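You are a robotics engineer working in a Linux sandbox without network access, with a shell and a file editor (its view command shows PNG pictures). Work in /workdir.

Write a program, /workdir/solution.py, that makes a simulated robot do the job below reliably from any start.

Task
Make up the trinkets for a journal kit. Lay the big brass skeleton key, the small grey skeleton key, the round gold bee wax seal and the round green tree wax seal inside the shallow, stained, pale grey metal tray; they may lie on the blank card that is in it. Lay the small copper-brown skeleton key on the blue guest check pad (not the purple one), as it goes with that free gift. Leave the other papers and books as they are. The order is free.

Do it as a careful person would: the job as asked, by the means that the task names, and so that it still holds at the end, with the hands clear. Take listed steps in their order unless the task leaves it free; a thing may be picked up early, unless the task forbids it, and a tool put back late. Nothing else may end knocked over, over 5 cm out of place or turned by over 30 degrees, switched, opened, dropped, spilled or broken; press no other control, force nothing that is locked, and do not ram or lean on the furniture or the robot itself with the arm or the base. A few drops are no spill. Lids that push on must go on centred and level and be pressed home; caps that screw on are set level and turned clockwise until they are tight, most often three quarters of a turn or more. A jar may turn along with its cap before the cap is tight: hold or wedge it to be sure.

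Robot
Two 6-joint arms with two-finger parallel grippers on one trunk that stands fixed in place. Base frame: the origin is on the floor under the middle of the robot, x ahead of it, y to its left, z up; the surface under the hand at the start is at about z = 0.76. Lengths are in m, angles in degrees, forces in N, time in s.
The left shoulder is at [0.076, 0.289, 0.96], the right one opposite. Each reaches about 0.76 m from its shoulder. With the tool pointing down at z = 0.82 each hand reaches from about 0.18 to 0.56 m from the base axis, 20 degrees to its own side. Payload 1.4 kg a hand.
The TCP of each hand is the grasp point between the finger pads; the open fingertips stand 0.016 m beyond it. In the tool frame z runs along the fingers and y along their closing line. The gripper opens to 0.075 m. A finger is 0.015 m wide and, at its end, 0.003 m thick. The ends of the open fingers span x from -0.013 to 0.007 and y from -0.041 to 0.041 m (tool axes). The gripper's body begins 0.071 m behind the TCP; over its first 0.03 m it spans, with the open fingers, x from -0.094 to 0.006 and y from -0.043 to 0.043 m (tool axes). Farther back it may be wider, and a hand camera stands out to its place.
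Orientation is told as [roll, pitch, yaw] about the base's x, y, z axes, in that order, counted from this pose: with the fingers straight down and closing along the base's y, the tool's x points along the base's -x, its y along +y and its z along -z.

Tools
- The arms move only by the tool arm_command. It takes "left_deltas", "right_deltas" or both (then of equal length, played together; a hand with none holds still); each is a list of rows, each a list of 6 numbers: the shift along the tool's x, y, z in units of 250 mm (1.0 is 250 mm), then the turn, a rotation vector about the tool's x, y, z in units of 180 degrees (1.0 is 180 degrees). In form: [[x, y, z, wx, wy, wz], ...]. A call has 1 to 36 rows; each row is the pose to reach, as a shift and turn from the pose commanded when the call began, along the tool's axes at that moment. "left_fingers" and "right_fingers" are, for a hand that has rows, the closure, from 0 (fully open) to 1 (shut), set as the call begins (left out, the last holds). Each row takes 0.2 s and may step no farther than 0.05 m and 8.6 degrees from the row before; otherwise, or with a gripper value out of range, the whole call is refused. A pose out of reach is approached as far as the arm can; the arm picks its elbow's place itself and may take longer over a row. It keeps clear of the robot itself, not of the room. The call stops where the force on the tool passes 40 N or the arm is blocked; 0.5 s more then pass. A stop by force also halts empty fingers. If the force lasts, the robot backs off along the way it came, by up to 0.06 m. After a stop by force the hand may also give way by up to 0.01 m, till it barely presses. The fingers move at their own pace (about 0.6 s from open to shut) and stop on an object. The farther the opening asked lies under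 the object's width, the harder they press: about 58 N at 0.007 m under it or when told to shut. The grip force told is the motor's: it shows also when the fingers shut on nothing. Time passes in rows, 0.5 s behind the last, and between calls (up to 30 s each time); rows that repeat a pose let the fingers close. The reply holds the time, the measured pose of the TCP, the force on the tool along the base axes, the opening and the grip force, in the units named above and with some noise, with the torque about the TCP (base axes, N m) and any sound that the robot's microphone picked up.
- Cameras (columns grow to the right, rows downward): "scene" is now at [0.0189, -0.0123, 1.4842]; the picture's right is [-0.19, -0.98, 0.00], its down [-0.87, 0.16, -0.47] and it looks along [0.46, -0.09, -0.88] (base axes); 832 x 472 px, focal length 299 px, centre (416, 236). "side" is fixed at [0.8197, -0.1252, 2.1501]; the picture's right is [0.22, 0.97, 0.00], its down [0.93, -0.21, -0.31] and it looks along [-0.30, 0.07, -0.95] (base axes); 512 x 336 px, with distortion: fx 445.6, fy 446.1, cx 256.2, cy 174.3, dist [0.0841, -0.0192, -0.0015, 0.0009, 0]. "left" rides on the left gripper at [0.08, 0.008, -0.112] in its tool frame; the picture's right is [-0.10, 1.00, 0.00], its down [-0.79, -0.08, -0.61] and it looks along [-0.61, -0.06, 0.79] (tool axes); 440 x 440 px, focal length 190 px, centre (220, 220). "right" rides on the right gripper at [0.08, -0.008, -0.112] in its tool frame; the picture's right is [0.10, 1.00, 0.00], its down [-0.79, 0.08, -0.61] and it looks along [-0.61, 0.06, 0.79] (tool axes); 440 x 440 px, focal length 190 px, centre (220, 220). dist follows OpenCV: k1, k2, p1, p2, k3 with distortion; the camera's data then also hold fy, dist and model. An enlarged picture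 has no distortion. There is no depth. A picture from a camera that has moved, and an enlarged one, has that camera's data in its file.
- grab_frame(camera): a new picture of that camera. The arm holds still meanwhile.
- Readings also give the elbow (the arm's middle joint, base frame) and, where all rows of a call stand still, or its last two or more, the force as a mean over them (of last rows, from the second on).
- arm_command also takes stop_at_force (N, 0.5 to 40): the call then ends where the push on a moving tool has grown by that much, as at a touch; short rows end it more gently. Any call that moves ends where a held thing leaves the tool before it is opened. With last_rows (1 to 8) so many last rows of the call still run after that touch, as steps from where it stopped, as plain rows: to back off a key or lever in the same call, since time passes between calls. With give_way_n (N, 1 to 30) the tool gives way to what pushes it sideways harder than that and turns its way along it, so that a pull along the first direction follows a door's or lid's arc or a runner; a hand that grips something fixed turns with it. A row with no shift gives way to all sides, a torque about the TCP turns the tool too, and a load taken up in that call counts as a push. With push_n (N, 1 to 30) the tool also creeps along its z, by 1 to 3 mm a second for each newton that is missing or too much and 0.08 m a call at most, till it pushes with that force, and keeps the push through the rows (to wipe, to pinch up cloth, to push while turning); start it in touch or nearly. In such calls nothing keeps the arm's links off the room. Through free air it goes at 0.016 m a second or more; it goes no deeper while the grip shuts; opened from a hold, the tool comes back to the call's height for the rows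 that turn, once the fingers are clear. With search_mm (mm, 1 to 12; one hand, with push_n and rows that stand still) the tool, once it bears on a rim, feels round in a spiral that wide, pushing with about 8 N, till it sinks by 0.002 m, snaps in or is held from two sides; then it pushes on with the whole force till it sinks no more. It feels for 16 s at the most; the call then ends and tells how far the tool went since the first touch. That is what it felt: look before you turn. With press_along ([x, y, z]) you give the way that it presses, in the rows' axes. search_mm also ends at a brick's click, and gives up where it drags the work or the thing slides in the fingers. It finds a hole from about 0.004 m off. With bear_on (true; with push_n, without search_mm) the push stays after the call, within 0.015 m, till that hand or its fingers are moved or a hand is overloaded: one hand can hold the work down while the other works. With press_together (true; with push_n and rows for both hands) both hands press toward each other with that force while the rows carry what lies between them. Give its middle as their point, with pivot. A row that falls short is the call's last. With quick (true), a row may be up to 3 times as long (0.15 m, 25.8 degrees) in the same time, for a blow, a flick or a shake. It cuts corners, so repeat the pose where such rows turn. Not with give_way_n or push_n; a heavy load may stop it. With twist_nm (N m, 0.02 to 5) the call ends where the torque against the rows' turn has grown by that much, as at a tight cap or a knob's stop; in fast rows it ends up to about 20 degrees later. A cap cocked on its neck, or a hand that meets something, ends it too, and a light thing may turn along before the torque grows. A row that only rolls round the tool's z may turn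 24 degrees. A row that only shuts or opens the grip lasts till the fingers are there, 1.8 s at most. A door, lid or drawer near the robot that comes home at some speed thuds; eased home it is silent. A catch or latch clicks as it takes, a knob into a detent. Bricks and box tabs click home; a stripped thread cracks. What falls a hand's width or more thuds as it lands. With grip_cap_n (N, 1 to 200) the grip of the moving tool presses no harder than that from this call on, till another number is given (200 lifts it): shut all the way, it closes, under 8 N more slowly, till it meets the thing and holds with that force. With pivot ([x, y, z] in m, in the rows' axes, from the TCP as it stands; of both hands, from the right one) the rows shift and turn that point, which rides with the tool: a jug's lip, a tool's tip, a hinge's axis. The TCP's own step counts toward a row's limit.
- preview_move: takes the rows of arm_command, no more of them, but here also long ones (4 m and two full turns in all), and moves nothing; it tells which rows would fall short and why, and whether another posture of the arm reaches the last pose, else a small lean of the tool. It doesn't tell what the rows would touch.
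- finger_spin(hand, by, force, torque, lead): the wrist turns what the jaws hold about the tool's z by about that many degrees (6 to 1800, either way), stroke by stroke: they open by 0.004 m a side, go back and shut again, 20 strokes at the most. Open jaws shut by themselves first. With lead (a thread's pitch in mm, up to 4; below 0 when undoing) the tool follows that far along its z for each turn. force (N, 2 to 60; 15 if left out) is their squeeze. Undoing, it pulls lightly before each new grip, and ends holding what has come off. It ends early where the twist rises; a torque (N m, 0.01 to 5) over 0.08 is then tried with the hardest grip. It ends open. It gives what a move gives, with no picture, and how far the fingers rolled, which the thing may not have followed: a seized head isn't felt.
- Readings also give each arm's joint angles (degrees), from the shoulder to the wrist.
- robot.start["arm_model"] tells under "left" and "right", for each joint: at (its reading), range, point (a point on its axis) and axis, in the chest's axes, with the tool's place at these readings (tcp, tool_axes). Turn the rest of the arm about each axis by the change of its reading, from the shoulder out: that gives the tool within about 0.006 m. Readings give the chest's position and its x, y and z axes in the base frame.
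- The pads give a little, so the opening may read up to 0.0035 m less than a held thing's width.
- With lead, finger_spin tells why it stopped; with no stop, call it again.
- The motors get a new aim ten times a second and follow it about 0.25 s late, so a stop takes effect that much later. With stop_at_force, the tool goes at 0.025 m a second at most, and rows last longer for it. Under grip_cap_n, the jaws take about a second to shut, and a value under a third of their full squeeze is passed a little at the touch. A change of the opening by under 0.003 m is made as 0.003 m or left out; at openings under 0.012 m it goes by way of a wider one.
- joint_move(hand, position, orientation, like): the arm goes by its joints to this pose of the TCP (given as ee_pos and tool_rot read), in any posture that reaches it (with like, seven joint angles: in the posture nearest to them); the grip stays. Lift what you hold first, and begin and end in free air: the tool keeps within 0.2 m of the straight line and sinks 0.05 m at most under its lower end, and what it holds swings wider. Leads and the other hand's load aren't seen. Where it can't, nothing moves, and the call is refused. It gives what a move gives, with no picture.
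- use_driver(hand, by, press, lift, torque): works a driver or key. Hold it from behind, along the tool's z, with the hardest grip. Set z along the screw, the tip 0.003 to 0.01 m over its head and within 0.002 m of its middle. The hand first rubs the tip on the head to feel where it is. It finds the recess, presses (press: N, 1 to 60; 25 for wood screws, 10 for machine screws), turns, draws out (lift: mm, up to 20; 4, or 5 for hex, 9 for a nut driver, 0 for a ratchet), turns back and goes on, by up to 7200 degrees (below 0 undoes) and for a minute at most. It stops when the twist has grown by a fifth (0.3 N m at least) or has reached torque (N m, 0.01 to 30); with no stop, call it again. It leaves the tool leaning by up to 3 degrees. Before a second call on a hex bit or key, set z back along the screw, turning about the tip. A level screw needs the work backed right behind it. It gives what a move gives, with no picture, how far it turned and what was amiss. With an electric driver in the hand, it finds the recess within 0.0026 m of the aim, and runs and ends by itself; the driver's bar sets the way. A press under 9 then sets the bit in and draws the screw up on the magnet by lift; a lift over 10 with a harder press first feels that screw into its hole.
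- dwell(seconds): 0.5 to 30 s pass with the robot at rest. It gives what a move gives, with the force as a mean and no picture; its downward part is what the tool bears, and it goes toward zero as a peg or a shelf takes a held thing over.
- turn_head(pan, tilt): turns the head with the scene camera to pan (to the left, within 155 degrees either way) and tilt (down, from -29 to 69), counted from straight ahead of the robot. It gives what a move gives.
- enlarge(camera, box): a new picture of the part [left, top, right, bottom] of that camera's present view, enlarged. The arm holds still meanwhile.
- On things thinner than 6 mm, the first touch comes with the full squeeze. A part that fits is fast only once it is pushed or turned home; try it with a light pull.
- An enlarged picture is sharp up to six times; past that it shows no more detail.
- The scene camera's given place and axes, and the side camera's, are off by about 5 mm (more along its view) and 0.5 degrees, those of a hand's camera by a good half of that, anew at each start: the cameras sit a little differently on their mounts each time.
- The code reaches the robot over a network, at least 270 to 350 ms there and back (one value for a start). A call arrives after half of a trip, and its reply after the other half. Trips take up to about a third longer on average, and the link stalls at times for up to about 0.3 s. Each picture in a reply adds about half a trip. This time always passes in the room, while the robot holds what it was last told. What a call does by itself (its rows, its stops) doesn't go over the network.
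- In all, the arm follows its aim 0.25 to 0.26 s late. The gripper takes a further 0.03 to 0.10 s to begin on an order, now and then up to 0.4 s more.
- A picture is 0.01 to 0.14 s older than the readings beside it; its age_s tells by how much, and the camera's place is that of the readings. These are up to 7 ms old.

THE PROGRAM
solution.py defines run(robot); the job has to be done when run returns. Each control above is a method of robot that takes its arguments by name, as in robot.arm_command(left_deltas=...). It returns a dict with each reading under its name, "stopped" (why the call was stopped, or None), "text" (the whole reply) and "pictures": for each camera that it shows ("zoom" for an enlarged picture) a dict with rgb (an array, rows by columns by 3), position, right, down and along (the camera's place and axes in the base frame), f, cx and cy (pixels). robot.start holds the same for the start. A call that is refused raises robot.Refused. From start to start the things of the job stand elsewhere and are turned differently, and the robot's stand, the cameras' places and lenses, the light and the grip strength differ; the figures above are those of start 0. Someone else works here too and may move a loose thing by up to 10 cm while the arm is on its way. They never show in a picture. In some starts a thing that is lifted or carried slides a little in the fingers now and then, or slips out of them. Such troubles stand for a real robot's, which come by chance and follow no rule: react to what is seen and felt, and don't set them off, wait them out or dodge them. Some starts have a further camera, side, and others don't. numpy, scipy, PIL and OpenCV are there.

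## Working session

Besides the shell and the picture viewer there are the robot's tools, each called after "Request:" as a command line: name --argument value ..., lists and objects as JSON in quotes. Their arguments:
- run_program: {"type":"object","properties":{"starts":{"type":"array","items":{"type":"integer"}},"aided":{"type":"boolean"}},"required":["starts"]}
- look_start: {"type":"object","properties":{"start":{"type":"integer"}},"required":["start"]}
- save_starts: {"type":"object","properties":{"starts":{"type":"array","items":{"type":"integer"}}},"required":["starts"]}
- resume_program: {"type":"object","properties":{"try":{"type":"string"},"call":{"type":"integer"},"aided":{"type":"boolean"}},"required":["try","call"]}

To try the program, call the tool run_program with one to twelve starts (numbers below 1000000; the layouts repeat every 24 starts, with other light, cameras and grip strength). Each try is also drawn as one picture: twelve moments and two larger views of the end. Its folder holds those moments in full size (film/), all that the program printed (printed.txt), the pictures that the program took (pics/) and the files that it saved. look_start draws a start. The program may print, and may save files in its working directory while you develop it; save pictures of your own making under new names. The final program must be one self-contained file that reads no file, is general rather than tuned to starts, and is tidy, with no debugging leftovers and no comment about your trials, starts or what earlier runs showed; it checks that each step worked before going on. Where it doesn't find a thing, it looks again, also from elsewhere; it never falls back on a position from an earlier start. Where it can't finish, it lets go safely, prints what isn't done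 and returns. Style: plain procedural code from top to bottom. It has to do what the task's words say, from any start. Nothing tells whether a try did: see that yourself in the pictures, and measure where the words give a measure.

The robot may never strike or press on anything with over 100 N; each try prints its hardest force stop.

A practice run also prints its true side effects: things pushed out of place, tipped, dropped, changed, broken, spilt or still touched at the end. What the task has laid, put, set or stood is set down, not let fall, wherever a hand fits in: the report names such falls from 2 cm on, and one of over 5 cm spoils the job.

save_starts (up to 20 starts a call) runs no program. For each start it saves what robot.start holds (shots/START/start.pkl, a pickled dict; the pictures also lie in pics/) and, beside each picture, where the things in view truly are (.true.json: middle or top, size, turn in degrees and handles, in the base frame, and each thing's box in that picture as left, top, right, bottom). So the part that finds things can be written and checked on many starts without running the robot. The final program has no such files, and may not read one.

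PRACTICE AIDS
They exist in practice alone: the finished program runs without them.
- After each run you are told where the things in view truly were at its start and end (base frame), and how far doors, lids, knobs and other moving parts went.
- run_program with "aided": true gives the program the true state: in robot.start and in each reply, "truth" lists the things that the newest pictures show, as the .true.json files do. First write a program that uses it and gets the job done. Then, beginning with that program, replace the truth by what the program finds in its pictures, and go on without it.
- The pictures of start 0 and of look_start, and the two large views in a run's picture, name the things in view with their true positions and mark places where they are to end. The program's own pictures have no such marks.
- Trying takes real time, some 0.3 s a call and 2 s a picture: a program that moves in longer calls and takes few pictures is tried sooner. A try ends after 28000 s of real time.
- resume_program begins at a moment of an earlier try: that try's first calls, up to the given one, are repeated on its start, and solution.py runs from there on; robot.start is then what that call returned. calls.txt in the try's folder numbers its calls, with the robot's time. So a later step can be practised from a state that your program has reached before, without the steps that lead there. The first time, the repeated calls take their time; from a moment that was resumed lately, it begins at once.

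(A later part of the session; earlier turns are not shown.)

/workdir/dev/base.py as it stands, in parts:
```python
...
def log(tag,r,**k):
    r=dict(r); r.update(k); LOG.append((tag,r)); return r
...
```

Request:
run_program --starts '[0,1,4,8]' --aided true

```text
start 0: the program ran to its end; ended at 156 s after 91 calls; force stops 0; side effects: none; picture: runs/003_start0/film.png
truly, at the start (base frame, m): brass skeleton key middle [0.461, 0.235, 0.765], turned 64.0 degrees; dyeing tray top [0.345, -0.075, 0.762], turned -101.0 degrees; bee wax seal middle [0.329, 0.142, 0.762], turned -9.0 degrees; tree wax seal middle [0.241, 0.215, 0.762], turned 167.0 degrees; small skeleton key middle [0.455, -0.312, 0.763], turned -77.0 degrees; small skeleton key middle [0.297, -0.335, 0.762], turned -36.0 degrees; guest check pad middle [0.63, -0.297, 0.771], turned -126.0 degrees; dyeing tray middle [0.345, -0.075, 0.767], turned -101.0 degrees; blank dyeing card middle [0.345, -0.075, 0.762], turned -98.0 degrees; sleigh envelope middle [0.604, -0.074, 0.765], turned -113.0 degrees; top check of the blue pad middle [0.625, -0.294, 0.774], turned to -0.0 degrees (shut 0.0, open 170.0); manila tag card middle [0.624, 0.066, 0.767], turned -80.0 degrees; top check of the purple pad middle [0.633, -0.293, 0.767], turned to -0.0 degrees (shut 0.0, open 170.0); grey receipt card middle [0.624, 0.013, 0.768], turned -92.0 degrees; guest check pad middle [0.638, -0.295, 0.764], turned -115.0 degrees; black album cover middle [0.576, -0.431, 0.771], turned to -0.0 degrees (shut 0.0, open 178.0)
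truly, at the end (base frame, m): brass skeleton key middle [0.461, 0.235, 0.765], turned 64.0 degrees; dyeing tray top [0.345, -0.075, 0.762], turned -101.0 degrees; bee wax seal middle [0.329, 0.142, 0.762], turned -9.0 degrees; tree wax seal middle [0.241, 0.215, 0.762], turned 167.0 degrees; small skeleton key middle [0.455, -0.312, 0.763], turned -77.0 degrees; small skeleton key middle [0.297, -0.335, 0.762], turned -36.0 degrees; guest check pad middle [0.63, -0.297, 0.771], turned -126.0 degrees
truly, parts that move: top check of the blue pad turns from 0 (shut) to 170 (open) degrees: -0 at the start, -0 to -0 on the way, -0 at the end; top check of the purple pad turns from 0 (shut) to 170 (open) degrees: -0 at the start, -0 to -0 on the way, -0 at the end; black album cover turns from 0 (shut) to 178 (open) degrees: -0 at the start, -0 to -0 on the way, -0 at the end; red diamond book cover turns from 0 (shut) to 178 (open) degrees: -0 at the start, -0 to -0 on the way, -0 at the end
 {} -> [0.4528, -0.2485, 0.8371] [0.6, -0.2, -79.5] [0.0, 0.4, 2.3] None 111.0 [1.2, 33.9, 0.0, 93.6, 51.8, 90.1, 80.7]
GO right [ 0.45 -0.25  0.88] {'right_fingers': 0.4} -> [0.4494, -0.2514, 0.8764] [0.7, 0.3, 79.4] [0.2, -0.8, -0.8] None 117.0 [13.0, 33.8, 0.0, 84.5, 62.5, 90.0, -66.4]
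GO right [ 0.45 -0.25  0.83] {} -> [0.4524, -0.2498, 0.8359] [-0.5, -0.3, 79.4] [-1.5, -0.5, 1.8] None 118.6 [13.1, 36.1, 0.0, 90.2, 53.1, 90.0, -66.3]
GO right [ 0.3  -0.15  0.88] {'right_fingers': 0.4} -> [0.3007, -0.1497, 0.8767] [0.4, -0.2, 80.0] [3.9, 1.9, -0.2] None 121.2 [37.7, 13.9, 0.0, 113.0, 53.2, 89.6, -42.2]
GO right [ 0.3  -0.15  0.83] {} -> [0.3011, -0.1486, 0.8334] [0.0, -0.6, 80.0] [-1.8, -0.9, 1.6] None 122.7 [37.8, 18.1, 0.0, 118.5, 43.0, 89.6, -42.1]
GO right [ 0.3  -0.15  0.88] {'right_fingers': 0.4} -> [0.3018, -0.1495, 0.8787] [0.0, 0.1, -39.7] [2.1, 2.6, -0.3] None 127.3 [23.9, 11.0, 0.0, 116.2, 52.8, 89.9, 63.6]
GO right [ 0.3  -0.15  0.83] {} -> [0.3013, -0.1492, 0.8332] [0.5, -0.2, -39.8] [0.0, -1.0, 2.9] None 128.8 [24.0, 15.3, 0.0, 122.4, 41.8, 89.9, 63.7]
GO right [0.35 0.05 0.88] {'right_fingers': 0.4} -> [0.3522, 0.0503, 0.8828] [0.2, -0.7, 44.5] [-8.9, -9.2, -1.7] None 132.7 [49.6, 59.0, 0.0, 38.5, 81.8, 89.9, 5.2]
GO right [0.35 0.05 0.83] {} -> [0.3503, 0.0496, 0.8291] [0.1, 0.2, 44.6] [3.9, 3.6, 0.5] None 134.2 [49.8, 59.6, 0.0, 49.6, 70.9, 89.9, 5.2]
GO right [0.35 0.05 0.88] {'right_fingers': 0.4} -> [0.3478, 0.0505, 0.8742] [-0.9, 0.3, -29.7] [4.6, 4.4, -0.1] None 138.0 [45.2, 47.9, 0.0, 61.0, 72.0, 89.9, 74.8]
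GO right [0.35 0.05 0.83] {} -> [0.3509, 0.0524, 0.8398] [0.9, -0.1, -29.8] [2.8, 3.1, 1.6] None 139.5 [45.1, 48.2, 0.0, 68.4, 62.5, 89.9, 74.9]
GO right [ 0.4  -0.3   0.88] {'right_fingers': 0.4} -> [0.3983, -0.2999, 0.8777] [-0.3, -19.1, -0.3] [3.1, 0.8, -0.6] None 143.1 [0.2, 10.9, 0.0, 116.2, 33.8, 90.4, 0.5]
GO right [ 0.4  -0.3   0.83] {} -> [0.4002, -0.2999, 0.8351] [-0.3, -20.2, -0.3] [-2.3, 1.2, 1.8] None 144.7 [0.2, 15.0, 0.0, 122.3, 22.5, 90.4, 0.4]
GO right [ 0.35 -0.12  0.95] {'right_fingers': 0.0} -> [0.3495, -0.1211, 0.9466] [-44.3, 0.2, 89.9] [1.1, 0.9, -0.9] None 148.8 [52.2, -1.9, 0.0, 127.8, 23.4, 123.7, -47.3]
GO right [ 0.3  -0.3   0.97] {} -> [0.2974, -0.3012, 0.9692] [-0.3, -0.1, 0.2] [-1.9, 0.9, -2.2] None 153.0 [0.0, 2.0, 0.0, 105.0, 72.9, 90.3, -0.3]
GO right [ 0.14 -0.55  1.  ] {} -> [0.1399, -0.5462, 0.9984] [-0.3, -0.3, -59.8] [-1.7, 4.9, -3.2] None 155.8 [-70.1, 6.3, 0.0, 93.7, 79.6, 90.3, -10.3]

start 1: the program ran to its end; ended at 150 s after 91 calls; force stops 0; side effects: none; picture: runs/003_start1/film.png
truly, at the start (base frame, m): brass skeleton key middle [0.417, 0.231, 0.765], turned -92.0 degrees; dyeing tray top [0.28, -0.039, 0.762], turned -160.0 degrees; bee wax seal middle [0.276, 0.14, 0.762], turned -98.0 degrees; tree wax seal middle [0.246, 0.184, 0.762], turned -58.0 degrees; small skeleton key middle [0.409, -0.249, 0.763], turned -125.0 degrees; small skeleton key middle [0.374, -0.365, 0.762], turned 50.0 degrees; guest check pad middle [0.58, -0.247, 0.771], turned -126.0 degrees; dyeing tray middle [0.28, -0.039, 0.767], turned -160.0 degrees; blank dyeing card middle [0.28, -0.039, 0.762], turned -157.0 degrees; black album cover middle [0.526, -0.381, 0.771], turned to -0.0 degrees (shut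 0.0, open 178.0); black album middle [0.526, -0.384, 0.766], turned 88.0 degrees; top check of the blue pad middle [0.575, -0.244, 0.774], turned to -0.0 degrees (shut 0.0, open 170.0); top check of the purple pad middle [0.583, -0.243, 0.767], turned to -0.0 degrees (shut 0.0, open 170.0); guest check pad middle [0.588, -0.245, 0.764], turned -115.0 degrees; manila tag card middle [0.574, 0.116, 0.767], turned -80.0 degrees; grey receipt card middle [0.574, 0.063, 0.768], turned -92.0 degrees
truly, at the end (base frame, m): brass skeleton key middle [0.417, 0.231, 0.765], turned -92.0 degrees; dyeing tray top [0.28, -0.039, 0.762], turned -160.0 degrees; bee wax seal middle [0.276, 0.14, 0.762], turned -98.0 degrees; tree wax seal middle [0.246, 0.184, 0.762], turned -58.0 degrees; small skeleton key middle [0.409, -0.249, 0.763], turned -125.0 degrees; small skeleton key middle [0.374, -0.365, 0.762], turned 50.0 degrees; guest check pad middle [0.58, -0.247, 0.771], turned -126.0 degrees
truly, parts that move: black album cover turns from 0 (shut) to 178 (open) degrees: -0 at the start, -0 to -0 on the way, -0 at the end; top check of the blue pad turns from 0 (shut) to 170 (open) degrees: -0 at the start, -0 to -0 on the way, -0 at the end; top check of the purple pad turns from 0 (shut) to 170 (open) degrees: -0 at the start, -0 to -0 on the way, -0 at the end; red diamond book cover turns from 0 (shut) to 178 (open) degrees: -0 at the start, -0 to -0 on the way, -0 at the end
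.83] {} -> [0.4511, -0.2483, 0.8336] [0.7, -0.1, -79.5] [-3.9, -0.2, 2.2] None 106.8 [1.2, 33.8, 0.0, 94.6, 50.8, 90.0, 80.7]
GO right [ 0.45 -0.25  0.88] {'right_fingers': 0.4} -> [0.4512, -0.2509, 0.877] [0.4, 0.1, 79.5] [4.0, 1.4, -0.7] None 112.6 [13.0, 33.8, 0.0, 84.2, 62.4, 89.9, -66.5]
GO right [ 0.45 -0.25  0.83] {} -> [0.4528, -0.2503, 0.835] [-0.7, -0.4, 79.6] [0.2, 0.5, 1.6] None 114.0 [13.0, 36.1, 0.0, 90.5, 52.6, 89.9, -66.6]
GO right [ 0.3  -0.15  0.88] {'right_fingers': 0.4} -> [0.3007, -0.1496, 0.877] [0.2, -0.5, 80.3] [2.8, 1.1, -0.1] None 116.6 [37.8, 13.6, 0.0, 113.3, 52.9, 89.5, -42.5]
GO right [ 0.3  -0.15  0.83] {} -> [0.3003, -0.1479, 0.8332] [0.0, -0.7, 80.1] [3.7, 0.7, 0.5] None 118.0 [38.0, 18.0, 0.0, 118.7, 42.7, 89.6, -42.1]
GO right [ 0.3  -0.15  0.88] {'right_fingers': 0.4} -> [0.3021, -0.1477, 0.8783] [0.3, -0.1, -39.3] [2.2, 1.9, -0.3] None 122.7 [24.2, 11.0, 0.0, 116.3, 52.4, 89.9, 63.5]
GO right [ 0.3  -0.15  0.83] {} -> [0.3023, -0.1481, 0.8317] [0.7, -0.2, -39.5] [-0.2, -0.4, 0.9] None 124.2 [24.1, 15.6, 0.0, 122.4, 41.2, 89.9, 63.6]
GO right [0.35 0.05 0.88] {'right_fingers': 0.4} -> [0.35, 0.0492, 0.8849] [0.1, -0.3, 44.6] [-5.6, -8.2, -2.3] None 127.9 [49.8, 58.8, 0.0, 38.4, 82.5, 90.0, 5.2]
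GO right [0.35 0.05 0.83] {} -> [0.3503, 0.0517, 0.8375] [0.1, -0.8, 44.7] [1.3, 0.2, 1.9] None 129.4 [49.9, 58.4, 0.0, 49.9, 70.9, 89.9, 5.2]
GO right [0.35 0.05 0.88] {'right_fingers': 0.4} -> [0.3487, 0.0513, 0.8756] [-0.5, 0.1, -29.5] [4.5, 4.1, 0.2] None 132.8 [45.2, 47.7, 0.0, 61.1, 71.8, 90.0, 74.7]
GO right [0.35 0.05 0.83] {} -> [0.3523, 0.0522, 0.8401] [1.3, -0.3, -29.8] [-0.3, 0.7, 1.1] None 134.3 [45.0, 47.9, 0.0, 68.9, 61.9, 90.0, 74.7]
GO right [ 0.4  -0.3   0.88] {'right_fingers': 0.4} -> [0.399, -0.3011, 0.8761] [-0.2, -19.1, 0.0] [2.4, -0.2, -0.7] None 137.6 [-0.1, 11.1, 0.0, 116.4, 33.5, 90.2, -0.1]
GO right [ 0.4  -0.3   0.83] {} -> [0.4021, -0.3025, 0.8343] [-0.3, -20.4, 0.2] [0.7, 0.0, 1.5] None 139.1 [-0.3, 15.3, 0.0, 122.2, 22.2, 90.1, -0.4]
GO right [ 0.35 -0.12  0.95] {'right_fingers': 0.0} -> [0.3501, -0.1204, 0.9442] [-44.3, 0.1, 89.9] [0.9, -2.0, -3.1] None 143.1 [52.2, -1.5, 0.0, 128.0, 22.8, 123.6, -47.3]
GO right [ 0.3  -0.3   0.97] {} -> [0.2974, -0.2999, 0.9703] [-0.5, -0.2, 0.4] [-3.5, 0.3, -3.2] None 147.2 [0.4, 1.9, 0.0, 104.8, 73.0, 90.5, -0.1]
GO right [ 0.14 -0.55  1.  ] {} -> [0.1412, -0.5495, 1.0008] [-0.3, 0.0, -59.9] [-1.5, 4.3, -2.0] None 149.8 [-70.1, 7.3, 0.0, 92.0, 80.6, 90.3, -10.2]

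start 4: the program ran to its end; ended at 150 s after 91 calls; force stops 0; side effects: none; picture: runs/003_start4/film.png
truly, at the start (base frame, m): brass skeleton key middle [0.405, 0.4, 0.765], turned 155.0 degrees; dyeing tray top [0.323, 0.031, 0.762], turned -24.0 degrees; bee wax seal middle [0.292, 0.26, 0.762], turned -36.0 degrees; tree wax seal middle [0.355, 0.218, 0.762], turned -81.0 degrees; small skeleton key middle [0.279, -0.191, 0.763], turned 164.0 degrees; small skeleton key middle [0.297, -0.283, 0.762], turned 109.0 degrees; guest check pad middle [0.58, -0.197, 0.771], turned -126.0 degrees; dyeing tray middle [0.323, 0.031, 0.767], turned -24.0 degrees; blank dyeing card middle [0.323, 0.031, 0.762], turned -21.0 degrees; sleigh envelope middle [0.554, 0.026, 0.765], turned -113.0 degrees; top check of the blue pad middle [0.575, -0.194, 0.774], turned to -0.0 degrees (shut 0.0, open 170.0); top check of the purple pad middle [0.583, -0.193, 0.767], turned to -0.0 degrees (shut 0.0, open 170.0); guest check pad middle [0.588, -0.195, 0.764], turned -115.0 degrees; teddy bear envelope middle [0.593, 0.018, 0.765], turned -113.0 degrees; black album cover middle [0.526, -0.331, 0.771], turned to -0.0 degrees (shut 0.0, open 178.0); black album middle [0.526, -0.334, 0.766], turned 88.0 degrees
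truly, at the end (base frame, m): brass skeleton key middle [0.405, 0.4, 0.765], turned 155.0 degrees; dyeing tray top [0.323, 0.031, 0.762], turned -24.0 degrees; bee wax seal middle [0.292, 0.26, 0.762], turned -36.0 degrees; tree wax seal middle [0.355, 0.218, 0.762], turned -81.0 degrees; small skeleton key middle [0.279, -0.191, 0.763], turned 164.0 degrees; small skeleton key middle [0.297, -0.283, 0.762], turned 109.0 degrees; guest check pad middle [0.58, -0.197, 0.771], turned -126.0 degrees
truly, parts that move: top check of the blue pad turns from 0 (shut) to 170 (open) degrees: -0 at the start, -0 to -0 on the way, -0 at the end; top check of the purple pad turns from 0 (shut) to 170 (open) degrees: -0 at the start, -0 to -0 on the way, -0 at the end; black album cover turns from 0 (shut) to 178 (open) degrees: -0 at the start, -0 to -0 on the way, -0 at the end
.45 -0.25  0.83] {} -> [0.4526, -0.2495, 0.8355] [0.9, 0.0, -79.6] [0.3, -0.1, 2.0] None 106.7 [1.0, 33.8, 0.0, 94.2, 51.2, 89.8, 80.6]
GO right [ 0.45 -0.25  0.88] {'right_fingers': 0.4} -> [0.4502, -0.2503, 0.8758] [0.6, 0.4, 79.5] [5.3, 0.6, 0.6] None 112.5 [13.2, 34.0, 0.0, 84.2, 62.5, 90.1, -66.3]
GO right [ 0.45 -0.25  0.83] {} -> [0.452, -0.2499, 0.8358] [-0.8, -0.3, 79.5] [0.5, 0.4, 1.2] None 114.0 [13.2, 35.9, 0.0, 90.6, 52.7, 90.1, -66.4]
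GO right [ 0.3  -0.15  0.88] {'right_fingers': 0.4} -> [0.3014, -0.1478, 0.8784] [0.1, -0.1, 80.2] [2.2, 1.5, 0.0] None 116.5 [38.0, 14.0, 0.0, 112.5, 53.5, 89.9, -42.2]
GO right [ 0.3  -0.15  0.83] {} -> [0.3023, -0.1473, 0.8338] [-0.4, -0.6, 80.2] [0.4, -1.0, 2.0] None 118.0 [38.0, 18.2, 0.0, 118.3, 42.9, 89.9, -42.1]
GO right [ 0.3  -0.15  0.88] {'right_fingers': 0.4} -> [0.3012, -0.1491, 0.8794] [0.2, 0.0, -39.5] [2.6, 2.4, -0.1] None 122.7 [24.0, 10.7, 0.0, 116.3, 52.8, 90.0, 63.5]
GO right [ 0.3  -0.15  0.83] {} -> [0.3008, -0.148, 0.834] [0.7, -0.3, -39.6] [1.1, -0.2, 1.8] None 124.1 [24.2, 15.1, 0.0, 122.5, 41.7, 89.9, 63.9]
GO right [0.35 0.05 0.88] {'right_fingers': 0.4} -> [0.3513, 0.0507, 0.8808] [0.0, -0.4, 44.5] [6.5, 6.8, 0.5] None 128.1 [49.8, 59.4, 0.0, 38.3, 81.9, 90.0, 5.3]
GO right [0.35 0.05 0.83] {} -> [0.3502, 0.0509, 0.8312] [0.0, -0.4, 44.5] [3.7, 2.8, 1.0] None 129.5 [49.9, 59.0, 0.0, 50.2, 70.4, 90.0, 5.4]
GO right [0.35 0.05 0.88] {'right_fingers': 0.4} -> [0.3486, 0.0504, 0.8745] [-0.5, 0.1, -29.3] [4.5, 4.4, 0.6] None 133.1 [45.2, 47.6, 0.0, 61.5, 71.5, 90.0, 74.5]
GO right [0.35 0.05 0.83] {} -> [0.3495, 0.0506, 0.8346] [0.3, -0.1, -29.5] [-6.2, -6.1, 0.8] None 134.6 [45.1, 48.6, 0.0, 68.8, 62.2, 90.0, 74.6]
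GO right [ 0.4  -0.3   0.88] {'right_fingers': 0.4} -> [0.4003, -0.3, 0.88] [-0.5, -19.5, -0.2] [3.2, -0.3, 0.2] None 137.9 [0.2, 10.8, 0.0, 115.9, 33.9, 90.6, 0.4]
GO right [ 0.4  -0.3   0.83] {} -> [0.4015, -0.3002, 0.8357] [-0.4, -20.4, -0.2] [1.1, 0.8, 1.7] None 139.4 [0.2, 15.0, 0.0, 122.1, 22.5, 90.6, 0.3]
GO right [ 0.35 -0.12  0.95] {'right_fingers': 0.0} -> [0.3483, -0.121, 0.9441] [-44.0, 0.4, 89.9] [0.7, -0.6, -1.9] None 143.4 [52.3, -1.6, 0.0, 127.9, 23.5, 123.6, -47.1]
GO right [ 0.3  -0.3   0.97] {} -> [0.2973, -0.3001, 0.9693] [-0.4, 0.0, 0.3] [-3.4, 0.0, -1.7] None 147.5 [0.3, 2.0, 0.0, 105.0, 72.9, 90.4, -0.1]
GO right [ 0.14 -0.55  1.  ] {} -> [0.1388, -0.5476, 0.9999] [-0.2, -0.2, -59.9] [-1.1, 3.4, -2.7] None 150.2 [-70.4, 6.6, 0.0, 93.0, 80.1, 90.2, -10.5]

start 8: the program ran to its end; ended at 147 s after 91 calls; force stops 0; side effects: none; picture: runs/003_start8/film.png
truly, at the start (base frame, m): brass skeleton key middle [0.429, 0.236, 0.765], turned -42.0 degrees; dyeing tray top [0.368, -0.018, 0.762], turned 107.0 degrees; bee wax seal middle [0.302, 0.247, 0.762], turned 20.0 degrees; tree wax seal middle [0.459, 0.344, 0.762], turned 56.0 degrees; small skeleton key middle [0.361, -0.269, 0.763], turned 27.0 degrees; small skeleton key middle [0.27, -0.277, 0.762], turned 79.0 degrees; guest check pad middle [0.63, -0.247, 0.771], turned -126.0 degrees; dyeing tray middle [0.368, -0.018, 0.767], turned 107.0 degrees; blank dyeing card middle [0.368, -0.018, 0.762], turned 110.0 degrees; sleigh envelope middle [0.604, -0.024, 0.765], turned -113.0 degrees; top check of the blue pad middle [0.625, -0.244, 0.774], turned to -0.0 degrees (shut 0.0, open 170.0); teddy bear envelope middle [0.643, -0.032, 0.765], turned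 -113.0 degrees; top check of the purple pad middle [0.633, -0.243, 0.767], turned to -0.0 degrees (shut 0.0, open 170.0); guest check pad middle [0.638, -0.245, 0.764], turned -115.0 degrees; grey receipt card middle [0.624, 0.063, 0.768], turned -92.0 degrees; black album cover middle [0.576, -0.381, 0.771], turned to -0.0 degrees (shut 0.0, open 178.0)
truly, at the end (base frame, m): brass skeleton key middle [0.429, 0.236, 0.765], turned -42.0 degrees; dyeing tray top [0.368, -0.018, 0.762], turned 107.0 degrees; bee wax seal middle [0.302, 0.247, 0.762], turned 20.0 degrees; tree wax seal middle [0.459, 0.344, 0.762], turned 56.0 degrees; small skeleton key middle [0.396, -0.224, 0.763], turned 27.0 degrees; small skeleton key middle [0.27, -0.277, 0.762], turned 79.0 degrees; guest check pad middle [0.63, -0.247, 0.771], turned -126.0 degrees
truly, parts that move: top check of the blue pad turns from 0 (shut) to 170 (open) degrees: -0 at the start, -0 to -0 on the way, -0 at the end; top check of the purple pad turns from 0 (shut) to 170 (open) degrees: -0 at the start, -0 to -0 on the way, -0 at the end; black album cover turns from 0 (shut) to 178 (open) degrees: -0 at the start, -0 to -0 on the way, -0 at the end; red diamond book cover turns from 0 (shut) to 178 (open) degrees: -0 at the start, -0 to -0 on the way, -0 at the end
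.25  0.83] {} -> [0.4515, -0.2484, 0.8356] [0.6, 0.0, -79.5] [-0.8, 0.3, 0.8] None 104.2 [1.2, 33.9, 0.0, 94.1, 51.5, 89.9, 80.6]
GO right [ 0.45 -0.25  0.88] {'right_fingers': 0.4} -> [0.4502, -0.251, 0.8763] [0.8, 0.2, 79.5] [4.3, 0.4, 0.1] None 110.1 [13.0, 34.1, 0.0, 83.9, 62.8, 89.8, -66.5]
GO right [ 0.45 -0.25  0.83] {} -> [0.4523, -0.2502, 0.8348] [-0.3, -0.3, 79.5] [3.2, -0.1, 1.0] None 111.5 [13.0, 36.3, 0.0, 90.1, 53.1, 89.8, -66.5]
GO right [ 0.3  -0.15  0.88] {'right_fingers': 0.4} -> [0.3006, -0.1488, 0.8784] [0.6, -0.1, 80.2] [3.1, 1.8, -1.3] None 114.0 [37.8, 14.0, 0.0, 112.4, 53.9, 89.4, -42.4]
GO right [ 0.3  -0.15  0.83] {} -> [0.3011, -0.1481, 0.8325] [0.2, -0.6, 80.1] [0.6, 0.0, 1.5] None 115.4 [37.9, 18.4, 0.0, 118.3, 43.0, 89.4, -42.2]
GO right [ 0.3  -0.15  0.88] {'right_fingers': 0.4} -> [0.3016, -0.1479, 0.8784] [0.1, 0.0, -39.4] [1.8, 1.1, -0.7] None 119.9 [24.2, 11.1, 0.0, 116.1, 52.7, 89.9, 63.6]
GO right [ 0.3  -0.15  0.83] {} -> [0.3009, -0.1478, 0.8336] [0.6, -0.2, -39.5] [-2.0, 1.2, 1.9] None 121.3 [24.2, 15.3, 0.0, 122.3, 41.7, 89.9, 63.7]
GO right [0.35 0.05 0.88] {'right_fingers': 0.4} -> [0.3505, 0.0493, 0.8842] [0.1, -0.5, 44.3] [-5.0, -7.1, -1.9] None 125.0 [49.7, 58.7, 0.0, 38.8, 82.1, 89.9, 5.4]
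GO right [0.35 0.05 0.83] {} -> [0.352, 0.0518, 0.8367] [0.1, -0.8, 44.3] [0.4, 0.9, 2.0] None 126.5 [49.8, 58.9, 0.0, 49.0, 71.3, 89.9, 5.4]
GO right [0.35 0.05 0.88] {'right_fingers': 0.4} -> [0.3467, 0.0504, 0.8743] [-0.8, 0.3, -29.5] [6.0, 6.3, 0.1] None 130.1 [45.3, 47.6, 0.0, 61.6, 71.7, 89.9, 74.8]
GO right [0.35 0.05 0.83] {} -> [0.3502, 0.0544, 0.8387] [1.1, -0.2, -29.6] [-0.2, 0.5, 2.9] None 131.5 [45.3, 48.3, 0.0, 68.4, 62.2, 89.9, 74.9]
GO right [ 0.4  -0.3   0.88] {'right_fingers': 0.4} -> [0.4, -0.3003, 0.8773] [-0.2, -19.4, -0.2] [3.1, 0.0, 1.3] None 134.8 [0.1, 11.0, 0.0, 116.2, 33.3, 90.3, 0.2]
GO right [ 0.4  -0.3   0.83] {} -> [0.4015, -0.2999, 0.8345] [-0.2, -20.3, 0.0] [1.2, 0.3, 1.2] None 136.2 [0.1, 15.2, 0.0, 122.2, 22.3, 90.3, 0.2]
GO right [ 0.35 -0.12  0.95] {'right_fingers': 0.0} -> [0.3478, -0.1217, 0.9437] [-44.2, 0.2, 89.6] [1.4, -1.6, -2.4] None 140.1 [52.4, -1.7, 0.0, 128.2, 23.2, 123.9, -46.7]
GO right [ 0.3  -0.3   0.97] {} -> [0.2989, -0.3006, 0.9704] [-0.3, -0.3, 0.4] [-4.0, -0.3, -1.5] None 144.2 [0.1, 2.1, 0.0, 104.6, 73.0, 90.3, -0.3]
GO right [ 0.14 -0.55  1.  ] {} -> [0.1389, -0.5488, 0.9998] [-0.3, -0.4, -60.1] [-0.8, 4.2, -2.2] None 146.8 [-70.5, 6.6, 0.0, 93.0, 79.9, 90.2, -10.4]
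```

```bash
cd /workdir; python3 -c "
import cv2,numpy as np,pickle
L=pickle.load(open('runs/003_start0/log.pkl','rb'))
g=lambda t:[list(r['pictures'].values())[0]['rgb'][...,::-1] for k,r in L if k==t]
f=g('fing');p=g('prof')
a=np.hstack(f[:4]);b=np.hstack(p);b=np.pad(b,((0,0),(0,a.shape[1]-b.shape[1]),(0,0)))
b=(255*(b/255.)**0.6).astype(np.uint8)
cv2.imwrite('/tmp/a.png',np.vstack([a,b]))
h=g('hand')
cv2.imwrite('/tmp/b.png',np.vstack([np.hstack(h[0:4]),np.hstack(h[4:8]),np.hstack([h[9],h[11],h[12],h[19]])]))
"
```

```text
(no output)
```

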